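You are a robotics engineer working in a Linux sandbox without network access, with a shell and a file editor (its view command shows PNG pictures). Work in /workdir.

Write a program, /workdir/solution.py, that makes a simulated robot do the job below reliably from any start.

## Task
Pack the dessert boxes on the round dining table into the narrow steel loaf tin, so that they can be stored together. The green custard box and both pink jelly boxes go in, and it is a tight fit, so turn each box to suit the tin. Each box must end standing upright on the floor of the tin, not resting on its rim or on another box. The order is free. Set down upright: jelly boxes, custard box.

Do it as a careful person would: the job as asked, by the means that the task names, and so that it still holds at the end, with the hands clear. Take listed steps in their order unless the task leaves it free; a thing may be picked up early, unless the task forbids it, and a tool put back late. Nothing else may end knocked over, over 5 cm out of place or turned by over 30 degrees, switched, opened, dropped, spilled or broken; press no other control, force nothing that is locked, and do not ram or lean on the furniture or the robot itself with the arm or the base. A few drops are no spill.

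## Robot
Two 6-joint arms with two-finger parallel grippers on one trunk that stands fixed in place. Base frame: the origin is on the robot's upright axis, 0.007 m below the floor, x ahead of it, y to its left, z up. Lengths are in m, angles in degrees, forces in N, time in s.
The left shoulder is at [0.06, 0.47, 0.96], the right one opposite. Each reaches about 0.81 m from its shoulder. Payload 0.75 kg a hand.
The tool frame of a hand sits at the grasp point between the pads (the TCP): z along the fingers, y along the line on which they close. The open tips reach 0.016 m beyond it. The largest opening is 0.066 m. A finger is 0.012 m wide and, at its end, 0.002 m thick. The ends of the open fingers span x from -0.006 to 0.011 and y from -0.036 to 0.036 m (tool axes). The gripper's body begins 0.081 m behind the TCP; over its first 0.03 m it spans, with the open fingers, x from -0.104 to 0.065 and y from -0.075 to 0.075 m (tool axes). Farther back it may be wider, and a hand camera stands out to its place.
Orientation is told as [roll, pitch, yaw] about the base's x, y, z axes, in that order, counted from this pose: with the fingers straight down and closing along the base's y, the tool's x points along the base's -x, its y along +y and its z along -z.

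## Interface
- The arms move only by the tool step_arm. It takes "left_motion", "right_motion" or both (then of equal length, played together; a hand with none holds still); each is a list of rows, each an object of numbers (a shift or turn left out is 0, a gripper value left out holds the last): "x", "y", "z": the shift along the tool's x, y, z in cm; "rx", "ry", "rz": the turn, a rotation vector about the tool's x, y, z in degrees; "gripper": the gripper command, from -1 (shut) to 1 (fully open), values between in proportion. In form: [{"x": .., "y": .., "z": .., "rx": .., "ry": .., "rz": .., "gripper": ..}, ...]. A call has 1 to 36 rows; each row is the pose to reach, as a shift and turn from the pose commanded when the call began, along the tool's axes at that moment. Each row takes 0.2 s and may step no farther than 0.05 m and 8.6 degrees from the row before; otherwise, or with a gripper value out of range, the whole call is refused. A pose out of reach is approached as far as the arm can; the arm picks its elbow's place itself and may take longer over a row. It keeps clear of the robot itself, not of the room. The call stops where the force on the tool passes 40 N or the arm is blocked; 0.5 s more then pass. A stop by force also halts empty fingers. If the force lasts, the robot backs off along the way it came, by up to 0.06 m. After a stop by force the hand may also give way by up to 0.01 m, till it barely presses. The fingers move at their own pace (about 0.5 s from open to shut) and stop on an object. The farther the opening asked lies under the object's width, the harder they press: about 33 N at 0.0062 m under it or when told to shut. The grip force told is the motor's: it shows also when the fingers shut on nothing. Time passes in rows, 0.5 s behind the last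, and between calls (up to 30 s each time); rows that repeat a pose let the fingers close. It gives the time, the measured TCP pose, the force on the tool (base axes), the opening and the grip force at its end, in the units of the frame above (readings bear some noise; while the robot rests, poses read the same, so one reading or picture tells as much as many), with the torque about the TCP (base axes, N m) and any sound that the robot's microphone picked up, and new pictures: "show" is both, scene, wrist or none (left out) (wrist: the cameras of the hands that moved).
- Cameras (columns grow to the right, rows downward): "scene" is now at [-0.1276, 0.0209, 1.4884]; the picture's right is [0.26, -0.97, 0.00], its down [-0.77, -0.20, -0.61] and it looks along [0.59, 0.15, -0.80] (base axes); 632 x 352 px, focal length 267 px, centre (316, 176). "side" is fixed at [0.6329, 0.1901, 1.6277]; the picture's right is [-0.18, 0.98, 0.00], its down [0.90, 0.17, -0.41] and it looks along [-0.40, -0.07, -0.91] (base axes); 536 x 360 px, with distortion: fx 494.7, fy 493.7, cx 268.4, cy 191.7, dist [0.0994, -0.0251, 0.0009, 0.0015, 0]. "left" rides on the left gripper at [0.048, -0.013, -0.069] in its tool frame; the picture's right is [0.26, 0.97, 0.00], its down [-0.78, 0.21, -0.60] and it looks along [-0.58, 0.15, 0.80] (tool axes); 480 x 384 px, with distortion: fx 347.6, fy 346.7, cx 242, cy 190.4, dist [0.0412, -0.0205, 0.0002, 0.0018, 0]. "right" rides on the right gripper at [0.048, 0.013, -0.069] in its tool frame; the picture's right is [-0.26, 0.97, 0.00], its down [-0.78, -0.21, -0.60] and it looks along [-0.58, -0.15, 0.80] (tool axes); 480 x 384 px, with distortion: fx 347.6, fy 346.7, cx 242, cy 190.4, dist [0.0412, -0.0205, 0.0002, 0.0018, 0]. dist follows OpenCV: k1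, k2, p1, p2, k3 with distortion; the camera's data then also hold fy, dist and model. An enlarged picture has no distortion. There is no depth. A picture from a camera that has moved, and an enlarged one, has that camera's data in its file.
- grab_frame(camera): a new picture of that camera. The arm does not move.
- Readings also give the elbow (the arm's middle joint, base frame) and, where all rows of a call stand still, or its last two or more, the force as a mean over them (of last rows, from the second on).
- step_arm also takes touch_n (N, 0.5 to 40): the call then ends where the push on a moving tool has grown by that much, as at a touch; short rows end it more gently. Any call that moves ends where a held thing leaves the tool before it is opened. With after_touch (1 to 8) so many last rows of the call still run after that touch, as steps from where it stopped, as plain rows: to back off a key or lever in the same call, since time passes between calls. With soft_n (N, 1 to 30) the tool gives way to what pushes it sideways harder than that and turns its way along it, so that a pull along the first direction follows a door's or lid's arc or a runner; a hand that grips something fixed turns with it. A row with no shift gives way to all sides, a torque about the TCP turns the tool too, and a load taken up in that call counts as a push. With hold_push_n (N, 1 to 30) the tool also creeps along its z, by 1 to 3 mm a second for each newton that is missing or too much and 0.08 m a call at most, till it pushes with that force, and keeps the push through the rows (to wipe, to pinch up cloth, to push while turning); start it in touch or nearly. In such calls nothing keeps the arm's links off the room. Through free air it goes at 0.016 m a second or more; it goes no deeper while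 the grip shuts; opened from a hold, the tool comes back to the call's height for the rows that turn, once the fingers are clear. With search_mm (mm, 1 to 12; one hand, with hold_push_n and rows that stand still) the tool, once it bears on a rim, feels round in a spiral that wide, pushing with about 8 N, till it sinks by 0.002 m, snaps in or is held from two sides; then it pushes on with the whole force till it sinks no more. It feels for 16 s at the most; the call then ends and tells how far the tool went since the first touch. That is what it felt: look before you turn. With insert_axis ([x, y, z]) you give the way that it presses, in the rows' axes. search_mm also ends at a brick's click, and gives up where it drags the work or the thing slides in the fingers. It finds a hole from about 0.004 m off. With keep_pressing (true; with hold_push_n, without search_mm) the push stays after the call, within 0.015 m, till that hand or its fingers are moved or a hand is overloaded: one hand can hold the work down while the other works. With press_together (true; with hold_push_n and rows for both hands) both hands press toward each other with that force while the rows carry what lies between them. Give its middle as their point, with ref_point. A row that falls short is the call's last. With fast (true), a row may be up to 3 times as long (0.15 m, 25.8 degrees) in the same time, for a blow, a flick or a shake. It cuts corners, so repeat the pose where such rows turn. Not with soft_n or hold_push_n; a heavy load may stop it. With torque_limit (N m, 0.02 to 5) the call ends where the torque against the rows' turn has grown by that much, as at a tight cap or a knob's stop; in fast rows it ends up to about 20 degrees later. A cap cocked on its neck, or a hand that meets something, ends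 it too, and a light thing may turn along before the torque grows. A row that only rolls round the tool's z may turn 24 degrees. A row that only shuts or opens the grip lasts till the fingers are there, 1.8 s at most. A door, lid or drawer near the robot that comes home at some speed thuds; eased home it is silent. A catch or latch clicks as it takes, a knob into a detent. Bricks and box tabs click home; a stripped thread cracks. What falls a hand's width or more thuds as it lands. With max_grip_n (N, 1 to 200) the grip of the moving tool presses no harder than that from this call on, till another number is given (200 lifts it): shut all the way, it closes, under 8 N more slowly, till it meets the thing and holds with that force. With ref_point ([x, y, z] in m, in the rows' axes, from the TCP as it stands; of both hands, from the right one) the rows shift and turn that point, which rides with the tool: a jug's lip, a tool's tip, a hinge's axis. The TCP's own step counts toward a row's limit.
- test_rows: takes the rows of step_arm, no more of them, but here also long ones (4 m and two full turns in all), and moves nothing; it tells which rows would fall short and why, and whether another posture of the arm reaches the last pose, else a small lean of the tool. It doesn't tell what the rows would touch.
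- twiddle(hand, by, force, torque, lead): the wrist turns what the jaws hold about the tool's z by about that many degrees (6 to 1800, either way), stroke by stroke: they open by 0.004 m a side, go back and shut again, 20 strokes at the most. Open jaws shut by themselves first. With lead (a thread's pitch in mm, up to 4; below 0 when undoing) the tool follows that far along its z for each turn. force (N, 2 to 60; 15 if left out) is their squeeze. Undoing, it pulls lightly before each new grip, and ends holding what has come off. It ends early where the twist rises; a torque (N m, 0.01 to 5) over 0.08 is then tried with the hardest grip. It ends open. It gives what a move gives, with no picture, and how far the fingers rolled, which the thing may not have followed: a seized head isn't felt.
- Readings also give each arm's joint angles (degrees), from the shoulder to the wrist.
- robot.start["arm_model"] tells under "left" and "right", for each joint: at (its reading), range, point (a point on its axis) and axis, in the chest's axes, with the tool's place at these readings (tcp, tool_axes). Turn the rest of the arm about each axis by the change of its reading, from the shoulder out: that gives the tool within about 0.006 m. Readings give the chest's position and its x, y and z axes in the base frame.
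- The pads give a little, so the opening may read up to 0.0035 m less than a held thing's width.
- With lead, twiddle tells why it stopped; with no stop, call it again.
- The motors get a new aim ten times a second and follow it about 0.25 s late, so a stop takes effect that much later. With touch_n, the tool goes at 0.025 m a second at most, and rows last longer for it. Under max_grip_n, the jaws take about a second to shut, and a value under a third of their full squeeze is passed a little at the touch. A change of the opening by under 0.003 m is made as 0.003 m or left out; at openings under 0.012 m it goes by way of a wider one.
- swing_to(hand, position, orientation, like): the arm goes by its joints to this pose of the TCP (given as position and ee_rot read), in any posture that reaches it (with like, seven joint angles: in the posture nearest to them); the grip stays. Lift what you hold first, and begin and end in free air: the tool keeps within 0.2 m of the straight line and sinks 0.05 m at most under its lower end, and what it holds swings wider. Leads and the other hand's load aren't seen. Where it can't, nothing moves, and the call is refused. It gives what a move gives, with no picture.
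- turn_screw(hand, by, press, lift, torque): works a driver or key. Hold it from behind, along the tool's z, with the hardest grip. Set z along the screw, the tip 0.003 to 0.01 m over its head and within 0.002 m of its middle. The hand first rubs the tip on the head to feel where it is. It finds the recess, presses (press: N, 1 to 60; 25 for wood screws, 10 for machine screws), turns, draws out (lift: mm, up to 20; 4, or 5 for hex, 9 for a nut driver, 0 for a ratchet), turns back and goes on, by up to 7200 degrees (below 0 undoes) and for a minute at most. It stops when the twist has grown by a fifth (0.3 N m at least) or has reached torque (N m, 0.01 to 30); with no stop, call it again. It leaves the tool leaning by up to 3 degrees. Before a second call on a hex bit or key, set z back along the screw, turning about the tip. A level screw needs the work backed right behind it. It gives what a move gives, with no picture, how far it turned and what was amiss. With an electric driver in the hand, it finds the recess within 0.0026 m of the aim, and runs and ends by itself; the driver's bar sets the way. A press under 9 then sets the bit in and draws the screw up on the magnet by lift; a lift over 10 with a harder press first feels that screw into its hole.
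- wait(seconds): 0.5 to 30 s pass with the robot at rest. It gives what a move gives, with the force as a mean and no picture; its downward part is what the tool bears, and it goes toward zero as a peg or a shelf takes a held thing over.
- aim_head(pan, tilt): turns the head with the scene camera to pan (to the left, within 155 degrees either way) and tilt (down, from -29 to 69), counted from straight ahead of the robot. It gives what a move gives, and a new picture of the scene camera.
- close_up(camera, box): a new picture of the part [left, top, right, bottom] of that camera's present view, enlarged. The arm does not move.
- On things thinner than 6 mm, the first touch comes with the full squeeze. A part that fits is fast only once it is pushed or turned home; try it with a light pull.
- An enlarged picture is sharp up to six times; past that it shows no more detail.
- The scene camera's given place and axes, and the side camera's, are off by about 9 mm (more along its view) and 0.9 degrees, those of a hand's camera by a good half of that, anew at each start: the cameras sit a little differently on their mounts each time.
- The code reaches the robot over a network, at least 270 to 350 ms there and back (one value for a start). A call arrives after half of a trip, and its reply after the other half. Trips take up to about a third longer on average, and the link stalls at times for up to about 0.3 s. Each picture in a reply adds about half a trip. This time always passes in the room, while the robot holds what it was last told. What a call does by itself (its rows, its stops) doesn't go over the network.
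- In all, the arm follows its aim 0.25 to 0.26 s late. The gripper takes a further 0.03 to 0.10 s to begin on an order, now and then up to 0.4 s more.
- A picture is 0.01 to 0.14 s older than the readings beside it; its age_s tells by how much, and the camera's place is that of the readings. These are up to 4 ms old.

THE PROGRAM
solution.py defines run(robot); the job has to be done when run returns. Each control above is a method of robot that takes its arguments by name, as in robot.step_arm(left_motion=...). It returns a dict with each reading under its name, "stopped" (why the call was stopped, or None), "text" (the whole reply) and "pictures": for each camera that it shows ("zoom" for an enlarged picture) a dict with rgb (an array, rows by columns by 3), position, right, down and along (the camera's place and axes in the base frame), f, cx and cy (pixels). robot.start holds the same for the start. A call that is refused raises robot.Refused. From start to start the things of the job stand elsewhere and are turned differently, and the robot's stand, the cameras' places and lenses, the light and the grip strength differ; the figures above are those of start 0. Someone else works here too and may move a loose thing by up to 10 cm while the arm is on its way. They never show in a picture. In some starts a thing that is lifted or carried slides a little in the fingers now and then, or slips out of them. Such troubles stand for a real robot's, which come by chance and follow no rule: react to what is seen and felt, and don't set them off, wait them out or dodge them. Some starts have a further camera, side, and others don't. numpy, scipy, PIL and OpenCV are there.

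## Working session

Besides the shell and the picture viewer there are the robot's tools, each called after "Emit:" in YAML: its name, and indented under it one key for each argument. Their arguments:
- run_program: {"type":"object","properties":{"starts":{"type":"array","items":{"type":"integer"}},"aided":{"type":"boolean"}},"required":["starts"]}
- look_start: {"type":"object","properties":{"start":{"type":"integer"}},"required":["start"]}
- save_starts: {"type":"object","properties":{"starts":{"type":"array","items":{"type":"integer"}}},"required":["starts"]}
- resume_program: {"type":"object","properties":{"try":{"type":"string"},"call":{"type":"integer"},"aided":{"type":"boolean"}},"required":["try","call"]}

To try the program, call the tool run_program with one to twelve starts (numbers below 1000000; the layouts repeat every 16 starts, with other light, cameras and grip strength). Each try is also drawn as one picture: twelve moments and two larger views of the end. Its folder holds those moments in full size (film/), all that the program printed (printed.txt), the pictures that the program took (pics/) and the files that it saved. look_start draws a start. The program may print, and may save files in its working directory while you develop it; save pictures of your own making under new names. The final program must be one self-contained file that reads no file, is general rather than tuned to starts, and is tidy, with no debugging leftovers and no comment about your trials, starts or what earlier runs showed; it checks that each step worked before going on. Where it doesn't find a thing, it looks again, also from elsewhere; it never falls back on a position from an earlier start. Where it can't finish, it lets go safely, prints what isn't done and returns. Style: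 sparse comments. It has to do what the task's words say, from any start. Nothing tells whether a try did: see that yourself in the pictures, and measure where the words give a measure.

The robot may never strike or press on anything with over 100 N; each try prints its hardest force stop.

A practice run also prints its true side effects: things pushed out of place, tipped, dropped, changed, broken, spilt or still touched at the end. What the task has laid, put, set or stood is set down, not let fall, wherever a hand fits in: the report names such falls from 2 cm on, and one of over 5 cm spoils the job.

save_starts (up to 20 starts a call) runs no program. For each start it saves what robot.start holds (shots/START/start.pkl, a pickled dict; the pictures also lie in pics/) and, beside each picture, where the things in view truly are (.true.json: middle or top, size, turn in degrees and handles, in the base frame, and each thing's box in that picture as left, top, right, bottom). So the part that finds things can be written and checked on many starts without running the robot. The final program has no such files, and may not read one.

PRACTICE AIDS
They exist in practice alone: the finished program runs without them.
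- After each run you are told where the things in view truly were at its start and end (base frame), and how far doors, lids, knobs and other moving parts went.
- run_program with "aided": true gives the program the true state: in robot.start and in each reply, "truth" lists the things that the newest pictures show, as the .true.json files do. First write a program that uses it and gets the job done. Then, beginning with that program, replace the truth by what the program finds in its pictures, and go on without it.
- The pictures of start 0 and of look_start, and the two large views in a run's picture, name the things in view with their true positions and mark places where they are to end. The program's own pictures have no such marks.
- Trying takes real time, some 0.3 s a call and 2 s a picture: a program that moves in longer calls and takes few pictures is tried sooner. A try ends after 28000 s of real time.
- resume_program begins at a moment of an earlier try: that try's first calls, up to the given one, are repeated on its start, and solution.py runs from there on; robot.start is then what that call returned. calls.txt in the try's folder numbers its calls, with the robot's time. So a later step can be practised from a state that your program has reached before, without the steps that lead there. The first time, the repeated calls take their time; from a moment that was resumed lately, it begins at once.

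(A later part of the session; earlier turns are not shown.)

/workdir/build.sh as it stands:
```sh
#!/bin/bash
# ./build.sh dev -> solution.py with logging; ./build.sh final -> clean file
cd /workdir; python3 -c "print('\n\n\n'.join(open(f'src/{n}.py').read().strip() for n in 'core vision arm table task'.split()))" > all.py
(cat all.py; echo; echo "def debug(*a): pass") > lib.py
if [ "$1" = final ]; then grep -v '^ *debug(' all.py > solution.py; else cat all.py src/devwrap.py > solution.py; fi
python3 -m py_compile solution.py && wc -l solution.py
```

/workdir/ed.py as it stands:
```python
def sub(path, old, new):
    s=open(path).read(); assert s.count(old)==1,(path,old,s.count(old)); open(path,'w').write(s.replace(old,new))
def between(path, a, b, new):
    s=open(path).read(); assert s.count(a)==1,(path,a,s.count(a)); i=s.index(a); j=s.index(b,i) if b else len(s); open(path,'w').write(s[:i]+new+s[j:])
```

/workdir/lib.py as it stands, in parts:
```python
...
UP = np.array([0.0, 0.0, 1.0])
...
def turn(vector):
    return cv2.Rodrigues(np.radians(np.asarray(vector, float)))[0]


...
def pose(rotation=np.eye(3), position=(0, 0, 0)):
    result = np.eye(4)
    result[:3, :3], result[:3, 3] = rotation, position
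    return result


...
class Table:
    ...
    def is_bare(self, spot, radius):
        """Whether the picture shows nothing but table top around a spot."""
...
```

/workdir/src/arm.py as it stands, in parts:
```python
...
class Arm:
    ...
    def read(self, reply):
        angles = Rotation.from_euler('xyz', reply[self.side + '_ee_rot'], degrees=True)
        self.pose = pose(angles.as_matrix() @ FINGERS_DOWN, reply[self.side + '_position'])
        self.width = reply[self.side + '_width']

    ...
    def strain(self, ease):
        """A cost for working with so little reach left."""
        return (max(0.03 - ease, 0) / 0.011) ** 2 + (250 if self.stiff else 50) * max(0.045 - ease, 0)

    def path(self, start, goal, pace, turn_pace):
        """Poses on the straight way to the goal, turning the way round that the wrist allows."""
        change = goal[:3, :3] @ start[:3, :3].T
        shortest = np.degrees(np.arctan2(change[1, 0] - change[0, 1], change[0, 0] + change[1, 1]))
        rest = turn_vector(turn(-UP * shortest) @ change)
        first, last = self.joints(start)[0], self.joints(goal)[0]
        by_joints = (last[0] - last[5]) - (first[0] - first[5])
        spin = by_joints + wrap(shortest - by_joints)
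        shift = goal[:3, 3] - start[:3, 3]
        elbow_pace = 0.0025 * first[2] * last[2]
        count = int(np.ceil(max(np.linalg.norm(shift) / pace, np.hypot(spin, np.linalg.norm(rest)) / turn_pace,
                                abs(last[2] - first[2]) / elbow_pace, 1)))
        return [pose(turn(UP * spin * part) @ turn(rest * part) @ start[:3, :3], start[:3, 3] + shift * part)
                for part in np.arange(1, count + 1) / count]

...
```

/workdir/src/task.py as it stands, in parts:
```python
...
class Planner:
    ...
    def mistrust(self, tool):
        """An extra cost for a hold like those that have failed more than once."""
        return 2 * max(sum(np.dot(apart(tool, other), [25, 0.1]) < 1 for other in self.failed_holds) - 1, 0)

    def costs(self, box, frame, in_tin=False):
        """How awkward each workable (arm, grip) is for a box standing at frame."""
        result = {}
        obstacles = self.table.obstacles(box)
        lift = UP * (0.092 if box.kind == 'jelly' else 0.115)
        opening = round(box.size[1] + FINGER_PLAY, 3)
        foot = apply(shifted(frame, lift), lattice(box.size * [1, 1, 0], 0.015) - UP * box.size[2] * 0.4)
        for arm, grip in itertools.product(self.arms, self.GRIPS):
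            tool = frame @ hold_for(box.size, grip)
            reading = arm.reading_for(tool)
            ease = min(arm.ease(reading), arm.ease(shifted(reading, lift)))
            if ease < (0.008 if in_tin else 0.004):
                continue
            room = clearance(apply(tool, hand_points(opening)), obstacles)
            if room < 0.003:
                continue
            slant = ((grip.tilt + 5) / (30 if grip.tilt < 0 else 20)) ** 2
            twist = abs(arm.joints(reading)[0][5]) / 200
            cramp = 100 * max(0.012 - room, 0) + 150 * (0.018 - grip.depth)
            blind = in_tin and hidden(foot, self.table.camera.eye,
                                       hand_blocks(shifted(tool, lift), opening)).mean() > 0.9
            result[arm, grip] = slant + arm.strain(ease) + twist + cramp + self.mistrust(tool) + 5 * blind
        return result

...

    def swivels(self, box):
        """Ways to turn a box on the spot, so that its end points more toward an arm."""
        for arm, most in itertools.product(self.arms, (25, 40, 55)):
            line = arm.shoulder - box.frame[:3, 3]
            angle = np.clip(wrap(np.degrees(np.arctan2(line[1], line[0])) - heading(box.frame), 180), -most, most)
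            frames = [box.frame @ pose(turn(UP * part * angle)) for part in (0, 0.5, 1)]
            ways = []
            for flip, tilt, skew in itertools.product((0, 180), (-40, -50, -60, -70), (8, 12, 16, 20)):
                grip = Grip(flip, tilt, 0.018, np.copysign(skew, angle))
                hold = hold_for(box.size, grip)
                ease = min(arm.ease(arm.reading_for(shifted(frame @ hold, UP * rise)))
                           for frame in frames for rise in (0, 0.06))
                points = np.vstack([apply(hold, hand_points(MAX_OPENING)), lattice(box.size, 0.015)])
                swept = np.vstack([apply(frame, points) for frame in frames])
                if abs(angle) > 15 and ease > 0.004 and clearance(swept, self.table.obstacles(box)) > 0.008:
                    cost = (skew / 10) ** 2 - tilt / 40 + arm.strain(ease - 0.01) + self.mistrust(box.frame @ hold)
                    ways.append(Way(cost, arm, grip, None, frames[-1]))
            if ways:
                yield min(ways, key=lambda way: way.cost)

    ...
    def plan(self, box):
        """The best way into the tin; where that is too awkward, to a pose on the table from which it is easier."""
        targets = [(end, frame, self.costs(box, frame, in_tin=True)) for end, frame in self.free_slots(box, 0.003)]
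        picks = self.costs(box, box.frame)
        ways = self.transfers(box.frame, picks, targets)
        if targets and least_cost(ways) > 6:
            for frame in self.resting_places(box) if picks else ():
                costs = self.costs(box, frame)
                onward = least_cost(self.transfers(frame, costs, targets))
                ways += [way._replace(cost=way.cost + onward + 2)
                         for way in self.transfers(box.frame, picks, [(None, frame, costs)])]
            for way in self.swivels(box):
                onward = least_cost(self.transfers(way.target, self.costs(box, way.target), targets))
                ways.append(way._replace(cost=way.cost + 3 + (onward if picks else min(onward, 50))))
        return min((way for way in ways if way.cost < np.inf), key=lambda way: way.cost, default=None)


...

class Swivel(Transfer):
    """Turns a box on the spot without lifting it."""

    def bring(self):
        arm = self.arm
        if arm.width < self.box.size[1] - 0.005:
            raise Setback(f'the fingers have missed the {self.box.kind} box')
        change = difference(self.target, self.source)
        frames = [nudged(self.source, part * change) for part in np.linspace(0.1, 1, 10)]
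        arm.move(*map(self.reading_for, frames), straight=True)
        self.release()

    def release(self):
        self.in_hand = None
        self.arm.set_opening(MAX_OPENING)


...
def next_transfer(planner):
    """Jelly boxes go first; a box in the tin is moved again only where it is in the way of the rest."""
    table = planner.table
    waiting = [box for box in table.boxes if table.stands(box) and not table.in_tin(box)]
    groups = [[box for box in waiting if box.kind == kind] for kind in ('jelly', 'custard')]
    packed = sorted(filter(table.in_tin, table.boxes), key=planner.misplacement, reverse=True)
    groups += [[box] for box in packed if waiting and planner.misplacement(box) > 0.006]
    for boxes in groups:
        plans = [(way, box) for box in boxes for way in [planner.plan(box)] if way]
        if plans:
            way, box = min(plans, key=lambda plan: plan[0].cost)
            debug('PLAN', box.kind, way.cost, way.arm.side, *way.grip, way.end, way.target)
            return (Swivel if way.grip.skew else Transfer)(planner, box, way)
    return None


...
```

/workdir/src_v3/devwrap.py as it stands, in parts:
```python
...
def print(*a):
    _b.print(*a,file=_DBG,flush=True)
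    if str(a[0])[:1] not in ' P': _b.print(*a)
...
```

```bash
cd /workdir && python - <<'E'
from ed import sub
import glob
f=[p for p in glob.glob('src/*.py') if 'def swivels' in open(p).read()][0]; print(f)
sub(f,'''    def swivels(self, box):
        """Ways to turn a box on the spot, so that its end points more toward an arm."""
        for arm, most in itertools.product(self.arms, (25, 40, 55)):
''','''    def drags(self, box):
        """Ways to draw a box toward an arm, or to turn it so that its end points more toward that arm."""
        for arm, (most, draw) in itertools.product(self.arms, ((5, 0.06), (25, 0), (40, 0), (55, 0))):
''')
sub(f,'''            frames = [box.frame @ pose(turn(UP * part * angle)) for part in (0, 0.5, 1)]
''','''            draw = np.copysign(draw, line @ box.frame[:3, 0])
            frames = [box.frame @ pose(turn(UP * part * angle), [part * draw, 0, 0]) for part in (0, 0.5, 1)]
            if not (self.table.is_bare(frames[-1][:3, 3], 0.05) if draw else abs(angle) > 15):
                continue
''')
sub(f,"if abs(angle) > 15 and ease > 0.004 and","if ease > 0.004 and")
sub(f,"for way in self.swivels(box):","for way in self.drags(box):")
sub(f,'''            result[arm, grip] = slant + arm.strain(ease) + twist + cramp + self.mistrust(tool) + 5 * blind
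''','''            effort = arm.strain(ease) + arm.burden(frame)
            result[arm, grip] = slant + effort + twist + cramp + self.mistrust(tool) + 5 * blind
''')
sub('src/arm.py','''    def path(self, start''','''    def burden(self, frame):
        """A cost for lifting a box so far out that the shoulder may stall."""
        return (200 if self.stiff else 40) * max(np.linalg.norm(frame[:2, 3] - self.shoulder[:2]) - 0.64, 0)

    def path(self, start''')
sub('src/task.py','''class Swivel(Transfer):
    """Turns a box on the spot without lifting it."""''','''class Drag(Transfer):
    """Turns or slides a box on the table without lifting it."""''')
sub('src/task.py',"(Swivel if way","(Drag if way")
E
./build.sh dev; cat p2.py; grep -n -i swivel src/[catv]*.py
```

```text
src/task.py
1428 solution.py
import os; os.environ['OMP_NUM_THREADS']='1'; os.environ['OPENBLAS_NUM_THREADS']='1'
import pickle,glob,sys,time,numpy as np
from lib import *
from multiprocessing import Pool
class R: pass
L=pickle.load(open('runs/011_start78/log.pkl','rb')); r=R(); r.start=L[0][2]
cam=[View(rep['pictures']['scene']) for n,kw,rep in L if n=='aim_head'][0]; del L
def scene(x,y,yaw,h=0.752):
    arms=[Arm(r,s) for s in('left','right')]; t=Table(r); t.camera=t.wide=cam; t.height=h
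    F=pose(turn(UP*yaw),[x,y,h]); t.tin=F@pose(turn(UP*90),UP*.035)
    t.boxes=[Box('jelly',F@pose(position=[.05,s*.22,.045])) for s in(1,-1)]+[Box('custard',F@pose(turn(UP*90),[.13,.06,.065]))]
    c=apply(F,[.3,0,0])[:2]; tm=apply(F,[.3,-.2,0])[:2]
    t.is_bare=lambda s,rad: np.linalg.norm(s-c)<0.5-rad and np.linalg.norm(s-tm)>.04+rad and s[0]-rad>.235
    return t,arms
def work(a):
    t,arms=scene(*a); p=Planner(t,arms); s='%.2f %5.2f %2d'%a; t0=time.process_time()
    for i in range(7):
        plans=[]; pp=p.plan
        def spy(b):
            w=pp(b); plans.append(w); return w
        p.plan=spy; tr=next_transfer(p); del p.plan
        if not tr: break
        b=tr.box; s+=f"|{b.kind[0]}{tr.arm.side[0]} {','.join('%g'%(g*1000 if 0<abs(g)<1 else g) for g in tr.grip)}{'>' if tr.end is None else ''} c{min(w[0] for w in plans if w):.0f}"
        b.frame=tr.target
    return s+('' if all(map(t.in_tin,t.boxes)) else ' FAIL')
if __name__=='__main__':
    a=scene(.4,0,0)[1][0]; print(a.upper,a.fore,a.hand,a.limits.tolist())
    with Pool(2) as p: print('\n'.join(p.map(work,eval(sys.argv[1]),1)))
```

```bash
cd /workdir && python - <<'E'
from ed import sub
sub('src/task.py',"is_bare(frames[-1][:3, 3], 0.05)","is_bare(frames[-1][:2, 3], 0.05)")
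E
./build.sh dev
S="[(.424,-.067,0),(.442,-.093,4),(.436,-.042,7),(.417,.025,-3),(.504,.022,-3),(.39,.126,5),(.374,.001,4)]"; for s in "" l lr; do echo "stiff=$s"; STIFF=$s python p2.py "$S" 2>&1 | tail -n 7; done
```

```text
1428 solution.py
stiff=
0.42 -0.07  0|jr 0,0,18,0 c2|jl 180,-20,3,0 c8|cr 180,-50,18,-8> c11|cr 180,-45,18,0 c5
0.44 -0.09  4|jr 0,0,18,0 c2|jl 0,0,18,0> c13|jr 0,-20,3,0 c9|cr 180,-50,18,-8> c13|cr 180,-50,18,0 c7
0.44 -0.04  7|jr 0,0,18,0 c2|jl 0,0,18,0 c6|cl 0,-50,18,0 c8
0.42  0.03 -3|jl 0,0,18,0 c2|jr 0,0,18,0 c3|cl 0,-45,18,0 c6
0.50  0.02 -3|jl 180,-20,3,0 c8|jr 180,-25,3,0 c8|cl 0,-60,18,16> c24|cl 0,-55,18,0 c12
0.39  0.13  5|jl 0,0,18,0 c2|jr 180,-5,18,0> c7|jl 0,0,18,0 c3|cl 180,5,18,0 c2
0.37  0.00  4|jr 0,0,18,0 c2|jl 0,0,18,0 c2|cl 0,-30,18,0 c3
stiff=l
0.42 -0.07  0|jr 0,0,18,0 c2|jl 180,-20,3,0 c11|cr 180,-50,18,-8> c11|cr 180,-45,18,0 c5
0.44 -0.09  4|jr 0,0,18,0 c2|jl 0,0,18,0> c13|jr 0,-20,3,0 c9|cr 180,-50,18,-8> c13|cr 180,-50,18,0 c7
0.44 -0.04  7|jr 0,0,18,0 c2|jl 180,-20,3,0 c8|cl 0,-40,18,8> c10|cl 0,-40,18,0 c4
0.42  0.03 -3|jl 0,0,18,0 c2|jr 0,0,18,0 c3|cl 0,-50,18,0 c8
0.50  0.02 -3|jl 180,-20,3,0 c8|jr 180,-25,3,0 c8|cl 0,-60,18,16> c45|cl 0,-70,18,8> c17|cl 0,-50,18,0 c9
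0.39  0.13  5|jl 0,0,18,0 c2|jr 180,-5,18,0> c11|jl 0,0,18,0 c7|cl 0,-10,18,0 c2
0.37  0.00  4|jr 0,0,18,0 c2|jl 0,0,18,0 c2|cl 0,-30,18,0 c3
stiff=lr
0.42 -0.07  0|jr 0,0,18,0 c2|jl 180,-20,3,0 c11|cr 180,-50,18,-12> c15|cr 180,-50,18,0 c7
0.44 -0.09  4|jr 0,0,18,0 c2|jl 0,0,18,0> c14|jr 0,-20,3,0 c10|cr 180,-50,18,-12> c20|cr 180,-55,18,0 c10
0.44 -0.04  7|jr 0,0,18,0 c2|jl 180,-20,3,0 c8|cl 0,-40,18,8> c10|cl 0,-40,18,0 c4
0.42  0.03 -3|jl 0,0,18,0 c2|jr 0,0,18,0 c5|cl 0,-50,18,0 c8
0.50  0.02 -3|jl 180,-20,3,0 c8|jr 180,-25,3,0 c11|cl 0,-60,18,16> c45|cl 0,-70,18,8> c17|cl 0,-50,18,0 c9
0.39  0.13  5|jl 0,0,18,0 c2|jr 180,-5,18,0> c11|jl 0,0,18,0 c7|cl 0,-10,18,0 c2
0.37  0.00  4|jr 0,0,18,0 c2|jl 0,0,18,0 c2|cl 0,-30,18,0 c3
```

Emit:
run_program:
  starts: [1011,635,87,220,212,30]
  aided: true

```text
start 1011: the program ran to its end; ended at 380 s after 268 calls; force stops 0; side effects: none; picture: runs/029_start1011/film.png
truly, at the start (base frame, m): jelly powder box middle [0.475, 0.153, 0.804], turned 0.0 degrees; loaf tin top [0.424, -0.067, 0.763], turned 0.0 degrees; jelly powder box middle [0.474, -0.287, 0.804], turned 0.0 degrees; custard powder box middle [0.555, -0.008, 0.824], turned -90.0 degrees; loaf tin middle [0.424, -0.067, 0.794], turned 0.0 degrees
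truly, at the end (base frame, m): jelly powder box middle [0.424, 0.006, 0.808], turned 0.0 degrees; loaf tin top [0.425, -0.067, 0.763], turned 0.0 degrees; jelly powder box middle [0.424, -0.138, 0.808], turned -1.0 degrees; custard powder box middle [0.425, -0.062, 0.828], turned -91.0 degrees
truly, parts that move: kitchen timer dial turns from 0 (shut) to 355 (open) degrees: 0 at the start, 0 to 0 on the way, 0 at the end
!! 89 ['stopped in row 5 (left hand): the held thing left the tool; the commanded pose is now the measured one']
Looking again: stopped in row 5 (left hand): the held thing left the tool; the commanded pose is now the measured one
!! 203 ['stopped in row 5 (right hand): the held thing left the tool; the commanded pose is now the measured one']
Looking again: stopped in row 5 (right hand): the held thing left the tool; the commanded pose is now the measured one
All three boxes stand in the tin.
cpu 52

start 635: the program ran to its end; ended at 399 s after 287 calls; force stops 0; side effects: none; picture: runs/029_start635/film.png
truly, at the start (base frame, m): jelly powder box middle [0.478, 0.13, 0.805], turned 4.0 degrees; loaf tin top [0.442, -0.093, 0.764], turned 4.0 degrees; jelly powder box middle [0.507, -0.309, 0.805], turned 4.0 degrees; custard powder box middle [0.568, -0.025, 0.825], turned -86.0 degrees; loaf tin middle [0.442, -0.093, 0.795], turned 4.0 degrees
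truly, at the end (base frame, m): jelly powder box middle [0.439, -0.022, 0.809], turned 4.0 degrees; loaf tin top [0.443, -0.093, 0.764], turned 4.0 degrees; jelly powder box middle [0.446, -0.164, 0.809], turned 4.0 degrees; custard powder box middle [0.443, -0.091, 0.829], turned -87.0 degrees
truly, parts that move: kitchen timer dial turns from 0 (shut) to 355 (open) degrees: 0 at the start, 0 to 0 on the way, 0 at the end
Looking again: the jelly box could not be lined up with its place
All three boxes stand in the tin.
cpu 63

start 87: the program ran to its end; ended at 493 s after 368 calls; force stops 0; side effects: none; picture: runs/029_start87/film.png
truly, at the start (base frame, m): jelly powder box middle [0.482, 0.133, 0.804], turned 2.0 degrees; loaf tin top [0.44, -0.088, 0.763], turned 2.0 degrees; jelly powder box middle [0.498, -0.306, 0.804], turned 2.0 degrees; custard powder box middle [0.568, -0.024, 0.824], turned -88.0 degrees; loaf tin middle [0.44, -0.088, 0.794], turned 2.0 degrees
truly, at the end (base frame, m): jelly powder box middle [0.436, -0.013, 0.808], turned 2.0 degrees; loaf tin top [0.44, -0.088, 0.763], turned 2.0 degrees; jelly powder box middle [0.441, -0.158, 0.808], turned 1.0 degrees; custard powder box middle [0.439, -0.082, 0.828], turned -89.0 degrees
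truly, parts that move: kitchen timer dial turns from 0 (shut) to 355 (open) degrees: 0 at the start, 0 to 0 on the way, 0 at the end
!! 81 ['stopped in row 7 (left hand): the held thing left the tool; the commanded pose is now the measured one']
Looking again: stopped in row 7 (left hand): the held thing left the tool; the commanded pose is now the measured one
Looking again: the jelly box has slid down in the fingers
!! 294 ['stopped in row 7 (right hand): the held thing left the tool; the commanded pose is now the measured one']
Looking again: stopped in row 7 (right hand): the held thing left the tool; the commanded pose is now the measured one
All three boxes stand in the tin.
cpu 73

start 220: the program ran to its end; ended at 329 s after 228 calls; force stops 0; side effects: none; picture: runs/029_start220/film.png
truly, at the start (base frame, m): jelly powder box middle [0.479, 0.154, 0.805], turned 5.0 degrees; loaf tin top [0.45, -0.07, 0.764], turned 5.0 degrees; jelly powder box middle [0.521, -0.284, 0.805], turned 5.0 degrees; custard powder box middle [0.574, 0.002, 0.825], turned -85.0 degrees; loaf tin middle [0.45, -0.07, 0.795], turned 5.0 degrees
truly, at the end (base frame, m): jelly powder box middle [0.442, 0.0, 0.809], turned 4.0 degrees; loaf tin top [0.45, -0.07, 0.764], turned 5.0 degrees; jelly powder box middle [0.458, -0.142, 0.809], turned 4.0 degrees; custard powder box middle [0.448, -0.068, 0.829], turned -84.0 degrees
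truly, parts that move: kitchen timer dial turns from 0 (shut) to 355 (open) degrees: 0 at the start, 0 to 0 on the way, 0 at the end
!! 74 ['stopped in row 5 (left hand): the held thing left the tool; the commanded pose is now the measured one']
Looking again: stopped in row 5 (left hand): the held thing left the tool; the commanded pose is now the measured one
All three boxes stand in the tin.
cpu 54

start 212: the program ran to its end; ended at 358 s after 236 calls; force stops 0; side effects: none; picture: runs/029_start212/film.png
truly, at the start (base frame, m): jelly powder box middle [0.463, 0.177, 0.804], turned 5.0 degrees; loaf tin top [0.432, -0.047, 0.763], turned 5.0 degrees; jelly powder box middle [0.5, -0.262, 0.804], turned 5.0 degrees; custard powder box middle [0.556, 0.024, 0.824], turned -85.0 degrees; loaf tin middle [0.432, -0.047, 0.794], turned 5.0 degrees
truly, at the end (base frame, m): jelly powder box middle [0.426, 0.022, 0.808], turned 4.0 degrees; loaf tin top [0.432, -0.047, 0.763], turned 5.0 degrees; jelly powder box middle [0.435, -0.121, 0.808], turned 5.0 degrees; custard powder box middle [0.433, -0.055, 0.828], turned -85.0 degrees
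truly, parts that move: kitchen timer dial turns from 0 (shut) to 355 (open) degrees: 0 at the start, 0 to 0 on the way, 0 at the end
Looking again: the place for the jelly box is taken or out of reach
All three boxes stand in the tin.
cpu 57

start 30: the program ran to its end; ended at 332 s after 222 calls; force stops 0; side effects: none; picture: runs/029_start30/film.png
truly, at the start (base frame, m): jelly powder box middle [0.566, 0.24, 0.804], turned -3.0 degrees; loaf tin top [0.504, 0.022, 0.763], turned -3.0 degrees; jelly powder box middle [0.543, -0.2, 0.804], turned -3.0 degrees; custard powder box middle [0.637, 0.076, 0.824], turned -93.0 degrees; loaf tin middle [0.504, 0.022, 0.794], turned -3.0 degrees
truly, at the end (base frame, m): jelly powder box middle [0.509, 0.098, 0.808], turned -3.0 degrees; loaf tin top [0.504, 0.022, 0.763], turned -3.0 degrees; jelly powder box middle [0.502, -0.049, 0.808], turned -2.0 degrees; custard powder box middle [0.502, 0.022, 0.828], turned -94.0 degrees
truly, parts that move: kitchen timer dial turns from 0 (shut) to 355 (open) degrees: 0 at the start, 0 to 0 on the way, 0 at the end
All three boxes stand in the tin.
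cpu 51
```

```bash
cd /workdir && ./build.sh final && awk 'length>120' solution.py | head; wc -l solution.py; grep -n "debug\|truth\|open(\|pickle" solution.py | head; python3 -c "import ast,sys; ast.parse(open('solution.py').read()); import solution; print('ok')"; diff final_v3.py solution.py
```

```text
1370 solution.py
1370 solution.py
ok
494a495,496
>     # Below this elbow angle, the joints' friction can read as a force large enough to stop the arm.
>     NEARLY_STRAIGHT = 56
592a595,598
>     def burden(self, frame):
>         """A cost for lifting a box so far out that the shoulder may stall."""
>         return (200 if self.stiff else 40) * max(np.linalg.norm(frame[:2, 3] - self.shoulder[:2]) - 0.64, 0)
> 
602,603c608
<         # A nearly straight elbow has to move slowly, or its friction reads as a large force.
<         elbow_pace = (0.001 if self.stiff else 0.0025) * first[2] * last[2]
---
>         elbow_pace = 0.0025 * first[2] * last[2]
608a614,633
>     def bent(self, tool, shoulder_and_elbow):
>         """The pose, shifted so that these two joints stand at the given angles."""
>         angles = self.joints(tool)[0]
>         angles[1:3] = shoulder_and_elbow
>         return shifted(tool, apply(self.tool_at(angles), UP * -self.hand) - apply(tool, UP * -self.hand))
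> 
>     def arched(self, start, way):
>         """The way, arched so that shoulder and elbow rise and then sink together: their friction cancels out."""
>         first = self.joints(start)[0][1:3]
>         angles = [self.joints(tool)[0][1:3] for tool in way]
>         end = next((index for index, (_, elbow) in enumerate(angles) if elbow > self.NEARLY_STRAIGHT), len(way) - 1)
>         rise, bend = (angles[end] - first) * [-1, 1]
>         if first[1] > self.NEARLY_STRAIGHT or rise < 0.3:
>             return way
>         top = angles[end] - np.array([0.12, 1]) * max(bend + 0.6 + 0.1 * rise, 0)
>         steps = np.vstack([np.linspace(low, high, int(np.abs(high - low).max() / 2) + 2)
>                            for low, high in ((first - [0, 0.6], top), (top, angles[end]))])
>         tools = [nudged(start, part * difference(way[end], start)) for part in np.linspace(0, 1, len(steps))]
>         return list(map(self.bent, tools, steps)) + way[end + 1:]
> 
629c654
<                 self.stiff |= 'force' in reply['stopped'] and self.joints(self.pose)[1] < 0.045
---
>                 self.stiff |= 'force' in reply['stopped'] and self.joints(self.pose)[0][2] < self.NEARLY_STRAIGHT
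633c658
<     def move(self, *goals, pace=0.03, gain=1.0, **options):
---
>     def move(self, *goals, pace=0.03, gain=1.0, straight=False, **options):
638c663,664
<             poses += self.path(poses[-1], nudged(goal, (gain - 1) * difference(goal, poses[-1])), pace, 7.0)
---
>             way = self.path(poses[-1], nudged(goal, (gain - 1) * difference(goal, poses[-1])), pace, 7.0)
>             poses += self.arched(poses[-1], way) if self.stiff and not straight else way
897c923,924
<             result[arm, grip] = slant + arm.strain(ease) + twist + cramp + self.mistrust(tool) + 5 * blind
---
>             effort = arm.strain(ease) + arm.burden(frame)
>             result[arm, grip] = slant + effort + twist + cramp + self.mistrust(tool) + 5 * blind
905,907c932,934
<     def swivels(self, box):
<         """Ways to turn a box on the spot, so that its end points more toward an arm."""
<         for arm, most in itertools.product(self.arms, (25, 40, 55)):
---
>     def drags(self, box):
>         """Ways to draw a box toward an arm, or to turn it so that its end points more toward that arm."""
>         for arm, (most, draw) in itertools.product(self.arms, ((5, 0.06), (25, 0), (40, 0), (55, 0))):
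910c937,940
<             frames = [box.frame @ pose(turn(UP * part * angle)) for part in (0, 0.5, 1)]
---
>             draw = np.copysign(draw, line @ box.frame[:3, 0])
>             frames = [box.frame @ pose(turn(UP * part * angle), [part * draw, 0, 0]) for part in (0, 0.5, 1)]
>             if not (self.table.is_bare(frames[-1][:2, 3], 0.05) if draw else abs(angle) > 15):
>                 continue
919c949
<                 if abs(angle) > 15 and ease > 0.004 and clearance(swept, self.table.obstacles(box)) > 0.008:
---
>                 if ease > 0.004 and clearance(swept, self.table.obstacles(box)) > 0.008:
947c977
<             for way in self.swivels(box):
---
>             for way in self.drags(box):
1271,1272c1301,1302
< class Swivel(Transfer):
<     """Turns a box on the spot without lifting it."""
---
> class Drag(Transfer):
>     """Turns or slides a box on the table without lifting it."""
1279c1309,1310
<         arm.move(*(self.reading_for(nudged(self.source, part * change)) for part in np.linspace(0.1, 1, 10)))
---
>         frames = [nudged(self.source, part * change) for part in np.linspace(0.1, 1, 10)]
>         arm.move(*map(self.reading_for, frames), straight=True)
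1300c1331
<             return (Swivel if way.grip.skew else Transfer)(planner, box, way)
---
>             return (Drag if way.grip.skew else Transfer)(planner, box, way)
```

Emit:
run_program:
  starts: [2000,2001,2002,2003,2004,2005,2006,2007,2008,2009,2010,2011]

```text
start 2000: the program ran to its end; ended at 389 s after 265 calls; force stops 0; side effects: none; picture: runs/030_start2000/film.png
truly, at the start (base frame, m): jelly powder box middle [0.413, 0.368, 0.789], turned 7.0 degrees; loaf tin top [0.389, 0.144, 0.748], turned 7.0 degrees; jelly powder box middle [0.465, -0.069, 0.789], turned 7.0 degrees; custard powder box middle [0.511, 0.219, 0.809], turned -83.0 degrees; loaf tin middle [0.389, 0.144, 0.779], turned 7.0 degrees; kitchen timer dial middle [0.711, -0.019, 0.792], turned to 0.0 degrees (shut 0.0, open 355.0); kitchen timer middle [0.711, -0.019, 0.761], turned -83.0 degrees
truly, at the end (base frame, m): jelly powder box middle [0.38, 0.213, 0.793], turned 6.0 degrees; loaf tin top [0.389, 0.143, 0.748], turned 7.0 degrees; jelly powder box middle [0.396, 0.071, 0.793], turned 7.0 degrees; custard powder box middle [0.387, 0.141, 0.813], turned -83.0 degrees
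truly, parts that move: kitchen timer dial turns from 0 (shut) to 355 (open) degrees: 0 at the start, 0 to 0 on the way, 0 at the end
Looking again: the jelly box has slid down in the fingers
All three boxes stand in the tin.

start 2001: the program ran to its end; ended at 297 s after 220 calls; force stops 0; side effects: none; picture: runs/030_start2001/film.png
truly, at the start (base frame, m): jelly powder box middle [0.48, 0.232, 0.803], turned 3.0 degrees; loaf tin top [0.442, 0.01, 0.762], turned 3.0 degrees; jelly powder box middle [0.504, -0.207, 0.803], turned 3.0 degrees; custard powder box middle [0.569, 0.077, 0.823], turned -87.0 degrees; loaf tin middle [0.442, 0.01, 0.793], turned 3.0 degrees
truly, at the end (base frame, m): jelly powder box middle [0.438, 0.08, 0.807], turned 2.0 degrees; loaf tin top [0.442, 0.01, 0.762], turned 3.0 degrees; jelly powder box middle [0.448, -0.059, 0.807], turned 3.0 degrees; custard powder box middle [0.444, 0.01, 0.827], turned -86.0 degrees
truly, parts that move: kitchen timer dial turns from 0 (shut) to 355 (open) degrees: 0 at the start, 0 to 0 on the way, 0 at the end
Looking again: stopped in row 7 (right hand): the held thing left the tool; the commanded pose is now the measured one
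All three boxes stand in the tin.

start 2002: the program ran to its end; ended at 242 s after 180 calls; force stops 0; side effects: none; picture: runs/030_start2002/film.png
truly, at the start (base frame, m): jelly powder box middle [0.43, 0.245, 0.802], turned -3.0 degrees; loaf tin top [0.367, 0.028, 0.761], turned -3.0 degrees; jelly powder box middle [0.404, -0.194, 0.802], turned -3.0 degrees; custard powder box middle [0.5, 0.081, 0.822], turned -93.0 degrees; loaf tin middle [0.367, 0.028, 0.792], turned -3.0 degrees; kitchen timer dial middle [0.655, -0.189, 0.804], turned to 0.0 degrees (shut 0.0, open 355.0); kitchen timer middle [0.655, -0.189, 0.774], turned -93.0 degrees
truly, at the end (base frame, m): jelly powder box middle [0.37, 0.099, 0.806], turned -4.0 degrees; loaf tin top [0.367, 0.028, 0.761], turned -3.0 degrees; jelly powder box middle [0.361, -0.045, 0.806], turned -3.0 degrees; custard powder box middle [0.365, 0.024, 0.826], turned -93.0 degrees
truly, parts that move: kitchen timer dial turns from 0 (shut) to 355 (open) degrees: 0 at the start, 0 to 0 on the way, 0 at the end
All three boxes stand in the tin.

start 2003: the program ran to its end; ended at 244 s after 180 calls; force stops 0; side effects: none; picture: runs/030_start2003/film.png
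truly, at the start (base frame, m): jelly powder box middle [0.425, 0.253, 0.796], turned 0.0 degrees; loaf tin top [0.375, 0.033, 0.755], turned 0.0 degrees; jelly powder box middle [0.424, -0.187, 0.796], turned 0.0 degrees; custard powder box middle [0.505, 0.092, 0.816], turned -90.0 degrees; loaf tin middle [0.375, 0.033, 0.786], turned 0.0 degrees; kitchen timer dial middle [0.674, -0.168, 0.799], turned to 0.0 degrees (shut 0.0, open 355.0); kitchen timer middle [0.674, -0.168, 0.768], turned -90.0 degrees; round dining table middle [0.675, 0.032, 0.374], turned -90.0 degrees
truly, at the end (base frame, m): jelly powder box middle [0.376, 0.104, 0.8], turned 0.0 degrees; loaf tin top [0.375, 0.033, 0.755], turned 0.0 degrees; jelly powder box middle [0.372, -0.039, 0.8], turned 0.0 degrees; custard powder box middle [0.374, 0.029, 0.82], turned -90.0 degrees
truly, parts that move: kitchen timer dial turns from 0 (shut) to 355 (open) degrees: 0 at the start, 0 to 0 on the way, 0 at the end
All three boxes stand in the tin.

start 2004: the program ran to its end; ended at 236 s after 184 calls; force stops 0; side effects: none; picture: runs/030_start2004/film.png
truly, at the start (base frame, m): jelly powder box middle [0.351, 0.318, 0.795], turned 5.0 degrees; loaf tin top [0.32, 0.095, 0.754], turned 5.0 degrees; jelly powder box middle [0.388, -0.12, 0.795], turned 5.0 degrees; custard powder box middle [0.444, 0.165, 0.815], turned -85.0 degrees; loaf tin middle [0.32, 0.095, 0.785], turned 5.0 degrees; kitchen timer dial middle [0.635, -0.08, 0.798], turned to 0.0 degrees (shut 0.0, open 355.0); kitchen timer middle [0.635, -0.08, 0.767], turned -85.0 degrees; round dining table middle [0.619, 0.12, 0.373], turned -85.0 degrees
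truly, at the end (base frame, m): jelly powder box middle [0.312, 0.166, 0.799], turned 4.0 degrees; loaf tin top [0.32, 0.094, 0.754], turned 5.0 degrees; jelly powder box middle [0.326, 0.021, 0.799], turned 6.0 degrees; custard powder box middle [0.317, 0.094, 0.819], turned -84.0 degrees
truly, parts that move: kitchen timer dial turns from 0 (shut) to 355 (open) degrees: 0 at the start, 0 to 0 on the way, 0 at the end
All three boxes stand in the tin.

start 2005: the program ran to its end; ended at 327 s after 229 calls; force stops 0; side effects: none; picture: runs/030_start2005/film.png
truly, at the start (base frame, m): jelly powder box middle [0.468, 0.339, 0.79], turned 4.0 degrees; loaf tin top [0.432, 0.117, 0.749], turned 4.0 degrees; jelly powder box middle [0.496, -0.1, 0.79], turned 4.0 degrees; custard powder box middle [0.558, 0.185, 0.81], turned -86.0 degrees; loaf tin middle [0.432, 0.117, 0.78], turned 4.0 degrees
truly, at the end (base frame, m): jelly powder box middle [0.427, 0.188, 0.794], turned 3.0 degrees; loaf tin top [0.432, 0.116, 0.749], turned 4.0 degrees; jelly powder box middle [0.436, 0.045, 0.794], turned 4.0 degrees; custard powder box middle [0.433, 0.118, 0.814], turned -85.0 degrees
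truly, parts that move: kitchen timer dial turns from 0 (shut) to 355 (open) degrees: 0 at the start, 0 to 0 on the way, 0 at the end
All three boxes stand in the tin.

start 2006: the program ran to its end; ended at 239 s after 185 calls; force stops 0; side effects: none; picture: runs/030_start2006/film.png
truly, at the start (base frame, m): jelly powder box middle [0.408, 0.224, 0.793], turned 4.0 degrees; loaf tin top [0.374, 0.001, 0.752], turned 4.0 degrees; jelly powder box middle [0.439, -0.215, 0.793], turned 4.0 degrees; custard powder box middle [0.499, 0.07, 0.813], turned -86.0 degrees; loaf tin middle [0.374, 0.001, 0.783], turned 4.0 degrees; kitchen timer dial middle [0.687, -0.178, 0.796], turned to 0.0 degrees (shut 0.0, open 355.0); kitchen timer middle [0.687, -0.178, 0.765], turned -86.0 degrees
truly, at the end (base frame, m): jelly powder box middle [0.367, 0.072, 0.797], turned 4.0 degrees; loaf tin top [0.374, 0.001, 0.752], turned 4.0 degrees; jelly powder box middle [0.376, -0.069, 0.797], turned 4.0 degrees; custard powder box middle [0.374, 0.0, 0.817], turned -85.0 degrees
truly, parts that move: kitchen timer dial turns from 0 (shut) to 355 (open) degrees: 0 at the start, 0 to 0 on the way, 0 at the end
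All three boxes stand in the tin.

start 2007: the program ran to its end; ended at 312 s after 230 calls; force stops 0; side effects: none; picture: runs/030_start2007/film.png
truly, at the start (base frame, m): jelly powder box middle [0.375, 0.33, 0.791], turned 2.0 degrees; loaf tin top [0.333, 0.108, 0.75], turned 2.0 degrees; jelly powder box middle [0.391, -0.11, 0.791], turned 2.0 degrees; custard powder box middle [0.461, 0.173, 0.811], turned -88.0 degrees; loaf tin middle [0.333, 0.108, 0.781], turned 2.0 degrees
truly, at the end (base frame, m): jelly powder box middle [0.329, 0.18, 0.795], turned 2.0 degrees; loaf tin top [0.333, 0.108, 0.75], turned 2.0 degrees; jelly powder box middle [0.334, 0.037, 0.795], turned -177.0 degrees; custard powder box middle [0.33, 0.111, 0.815], turned -88.0 degrees
truly, parts that move: kitchen timer dial turns from 0 (shut) to 355 (open) degrees: 0 at the start, 0 to 0 on the way, 0 at the end
Looking again: stopped in row 6 (left hand): the held thing left the tool; the commanded pose is now the measured one
Looking again: stopped in row 7 (left hand): the held thing left the tool; the commanded pose is now the measured one
All three boxes stand in the tin.

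start 2008: the program ran to its end; ended at 311 s after 215 calls; force stops 0; side effects: none; picture: runs/030_start2008/film.png
truly, at the start (base frame, m): jelly powder box middle [0.473, 0.319, 0.798], turned 4.0 degrees; loaf tin top [0.439, 0.096, 0.757], turned 4.0 degrees; jelly powder box middle [0.505, -0.119, 0.798], turned 4.0 degrees; custard powder box middle [0.564, 0.166, 0.818], turned -86.0 degrees; loaf tin middle [0.439, 0.096, 0.788], turned 4.0 degrees
truly, at the end (base frame, m): jelly powder box middle [0.431, 0.167, 0.802], turned 4.0 degrees; loaf tin top [0.439, 0.096, 0.757], turned 4.0 degrees; jelly powder box middle [0.445, 0.023, 0.802], turned 5.0 degrees; custard powder box middle [0.438, 0.094, 0.822], turned -86.0 degrees
truly, parts that move: kitchen timer dial turns from 0 (shut) to 355 (open) degrees: 0 at the start, 0 to 0 on the way, 0 at the end
All three boxes stand in the tin.

start 2009: the program ran to its end; ended at 260 s after 199 calls; force stops 0; side effects: none; picture: runs/030_start2009/film.png
truly, at the start (base frame, m): jelly powder box middle [0.447, 0.289, 0.785], turned -2.0 degrees; loaf tin top [0.388, 0.072, 0.744], turned -2.0 degrees; jelly powder box middle [0.429, -0.15, 0.785], turned -2.0 degrees; custard powder box middle [0.52, 0.126, 0.805], turned -92.0 degrees; loaf tin middle [0.388, 0.072, 0.775], turned -2.0 degrees
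truly, at the end (base frame, m): jelly powder box middle [0.391, 0.143, 0.789], turned -3.0 degrees; loaf tin top [0.388, 0.071, 0.744], turned -2.0 degrees; jelly powder box middle [0.385, 0.001, 0.789], turned -3.0 degrees; custard powder box middle [0.392, 0.072, 0.809], turned -91.0 degrees
truly, parts that move: kitchen timer dial turns from 0 (shut) to 355 (open) degrees: 0 at the start, 0 to 0 on the way, 0 at the end
All three boxes stand in the tin.

start 2010: the program ran to its end; ended at 229 s after 181 calls; force stops 0; side effects: none; picture: runs/030_start2010/film.png
truly, at the start (base frame, m): jelly powder box middle [0.381, 0.262, 0.798], turned 0.0 degrees; loaf tin top [0.331, 0.042, 0.757], turned 0.0 degrees; jelly powder box middle [0.381, -0.178, 0.798], turned 0.0 degrees; custard powder box middle [0.461, 0.102, 0.818], turned -90.0 degrees; loaf tin middle [0.331, 0.042, 0.788], turned 0.0 degrees; kitchen timer dial middle [0.631, -0.158, 0.8], turned to 0.0 degrees (shut 0.0, open 355.0); kitchen timer middle [0.631, -0.158, 0.77], turned -90.0 degrees; round dining table middle [0.631, 0.042, 0.375], turned -90.0 degrees
truly, at the end (base frame, m): jelly powder box middle [0.332, 0.116, 0.802], turned -2.0 degrees; loaf tin top [0.331, 0.042, 0.757], turned 0.0 degrees; jelly powder box middle [0.333, -0.029, 0.802], turned -1.0 degrees; custard powder box middle [0.331, 0.046, 0.822], turned -90.0 degrees
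truly, parts that move: kitchen timer dial turns from 0 (shut) to 355 (open) degrees: 0 at the start, 0 to 0 on the way, 0 at the end
All three boxes stand in the tin.

start 2011: the program ran to its end; ended at 299 s after 205 calls; force stops 0; side effects: none; picture: runs/030_start2011/film.png
truly, at the start (base frame, m): jelly powder box middle [0.414, 0.326, 0.788], turned 4.0 degrees; loaf tin top [0.379, 0.103, 0.747], turned 4.0 degrees; jelly powder box middle [0.444, -0.113, 0.788], turned 4.0 degrees; custard powder box middle [0.505, 0.172, 0.808], turned -86.0 degrees; loaf tin middle [0.379, 0.103, 0.778], turned 4.0 degrees
truly, at the end (base frame, m): jelly powder box middle [0.375, 0.175, 0.792], turned 3.0 degrees; loaf tin top [0.379, 0.103, 0.747], turned 4.0 degrees; jelly powder box middle [0.382, 0.032, 0.792], turned 5.0 degrees; custard powder box middle [0.378, 0.098, 0.812], turned -86.0 degrees
truly, parts that move: kitchen timer dial turns from 0 (shut) to 355 (open) degrees: 0 at the start, 0 to 0 on the way, 0 at the end
Looking again: stopped in row 7 (right hand): the held thing left the tool; the commanded pose is now the measured one
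All three boxes stand in the tin.
```

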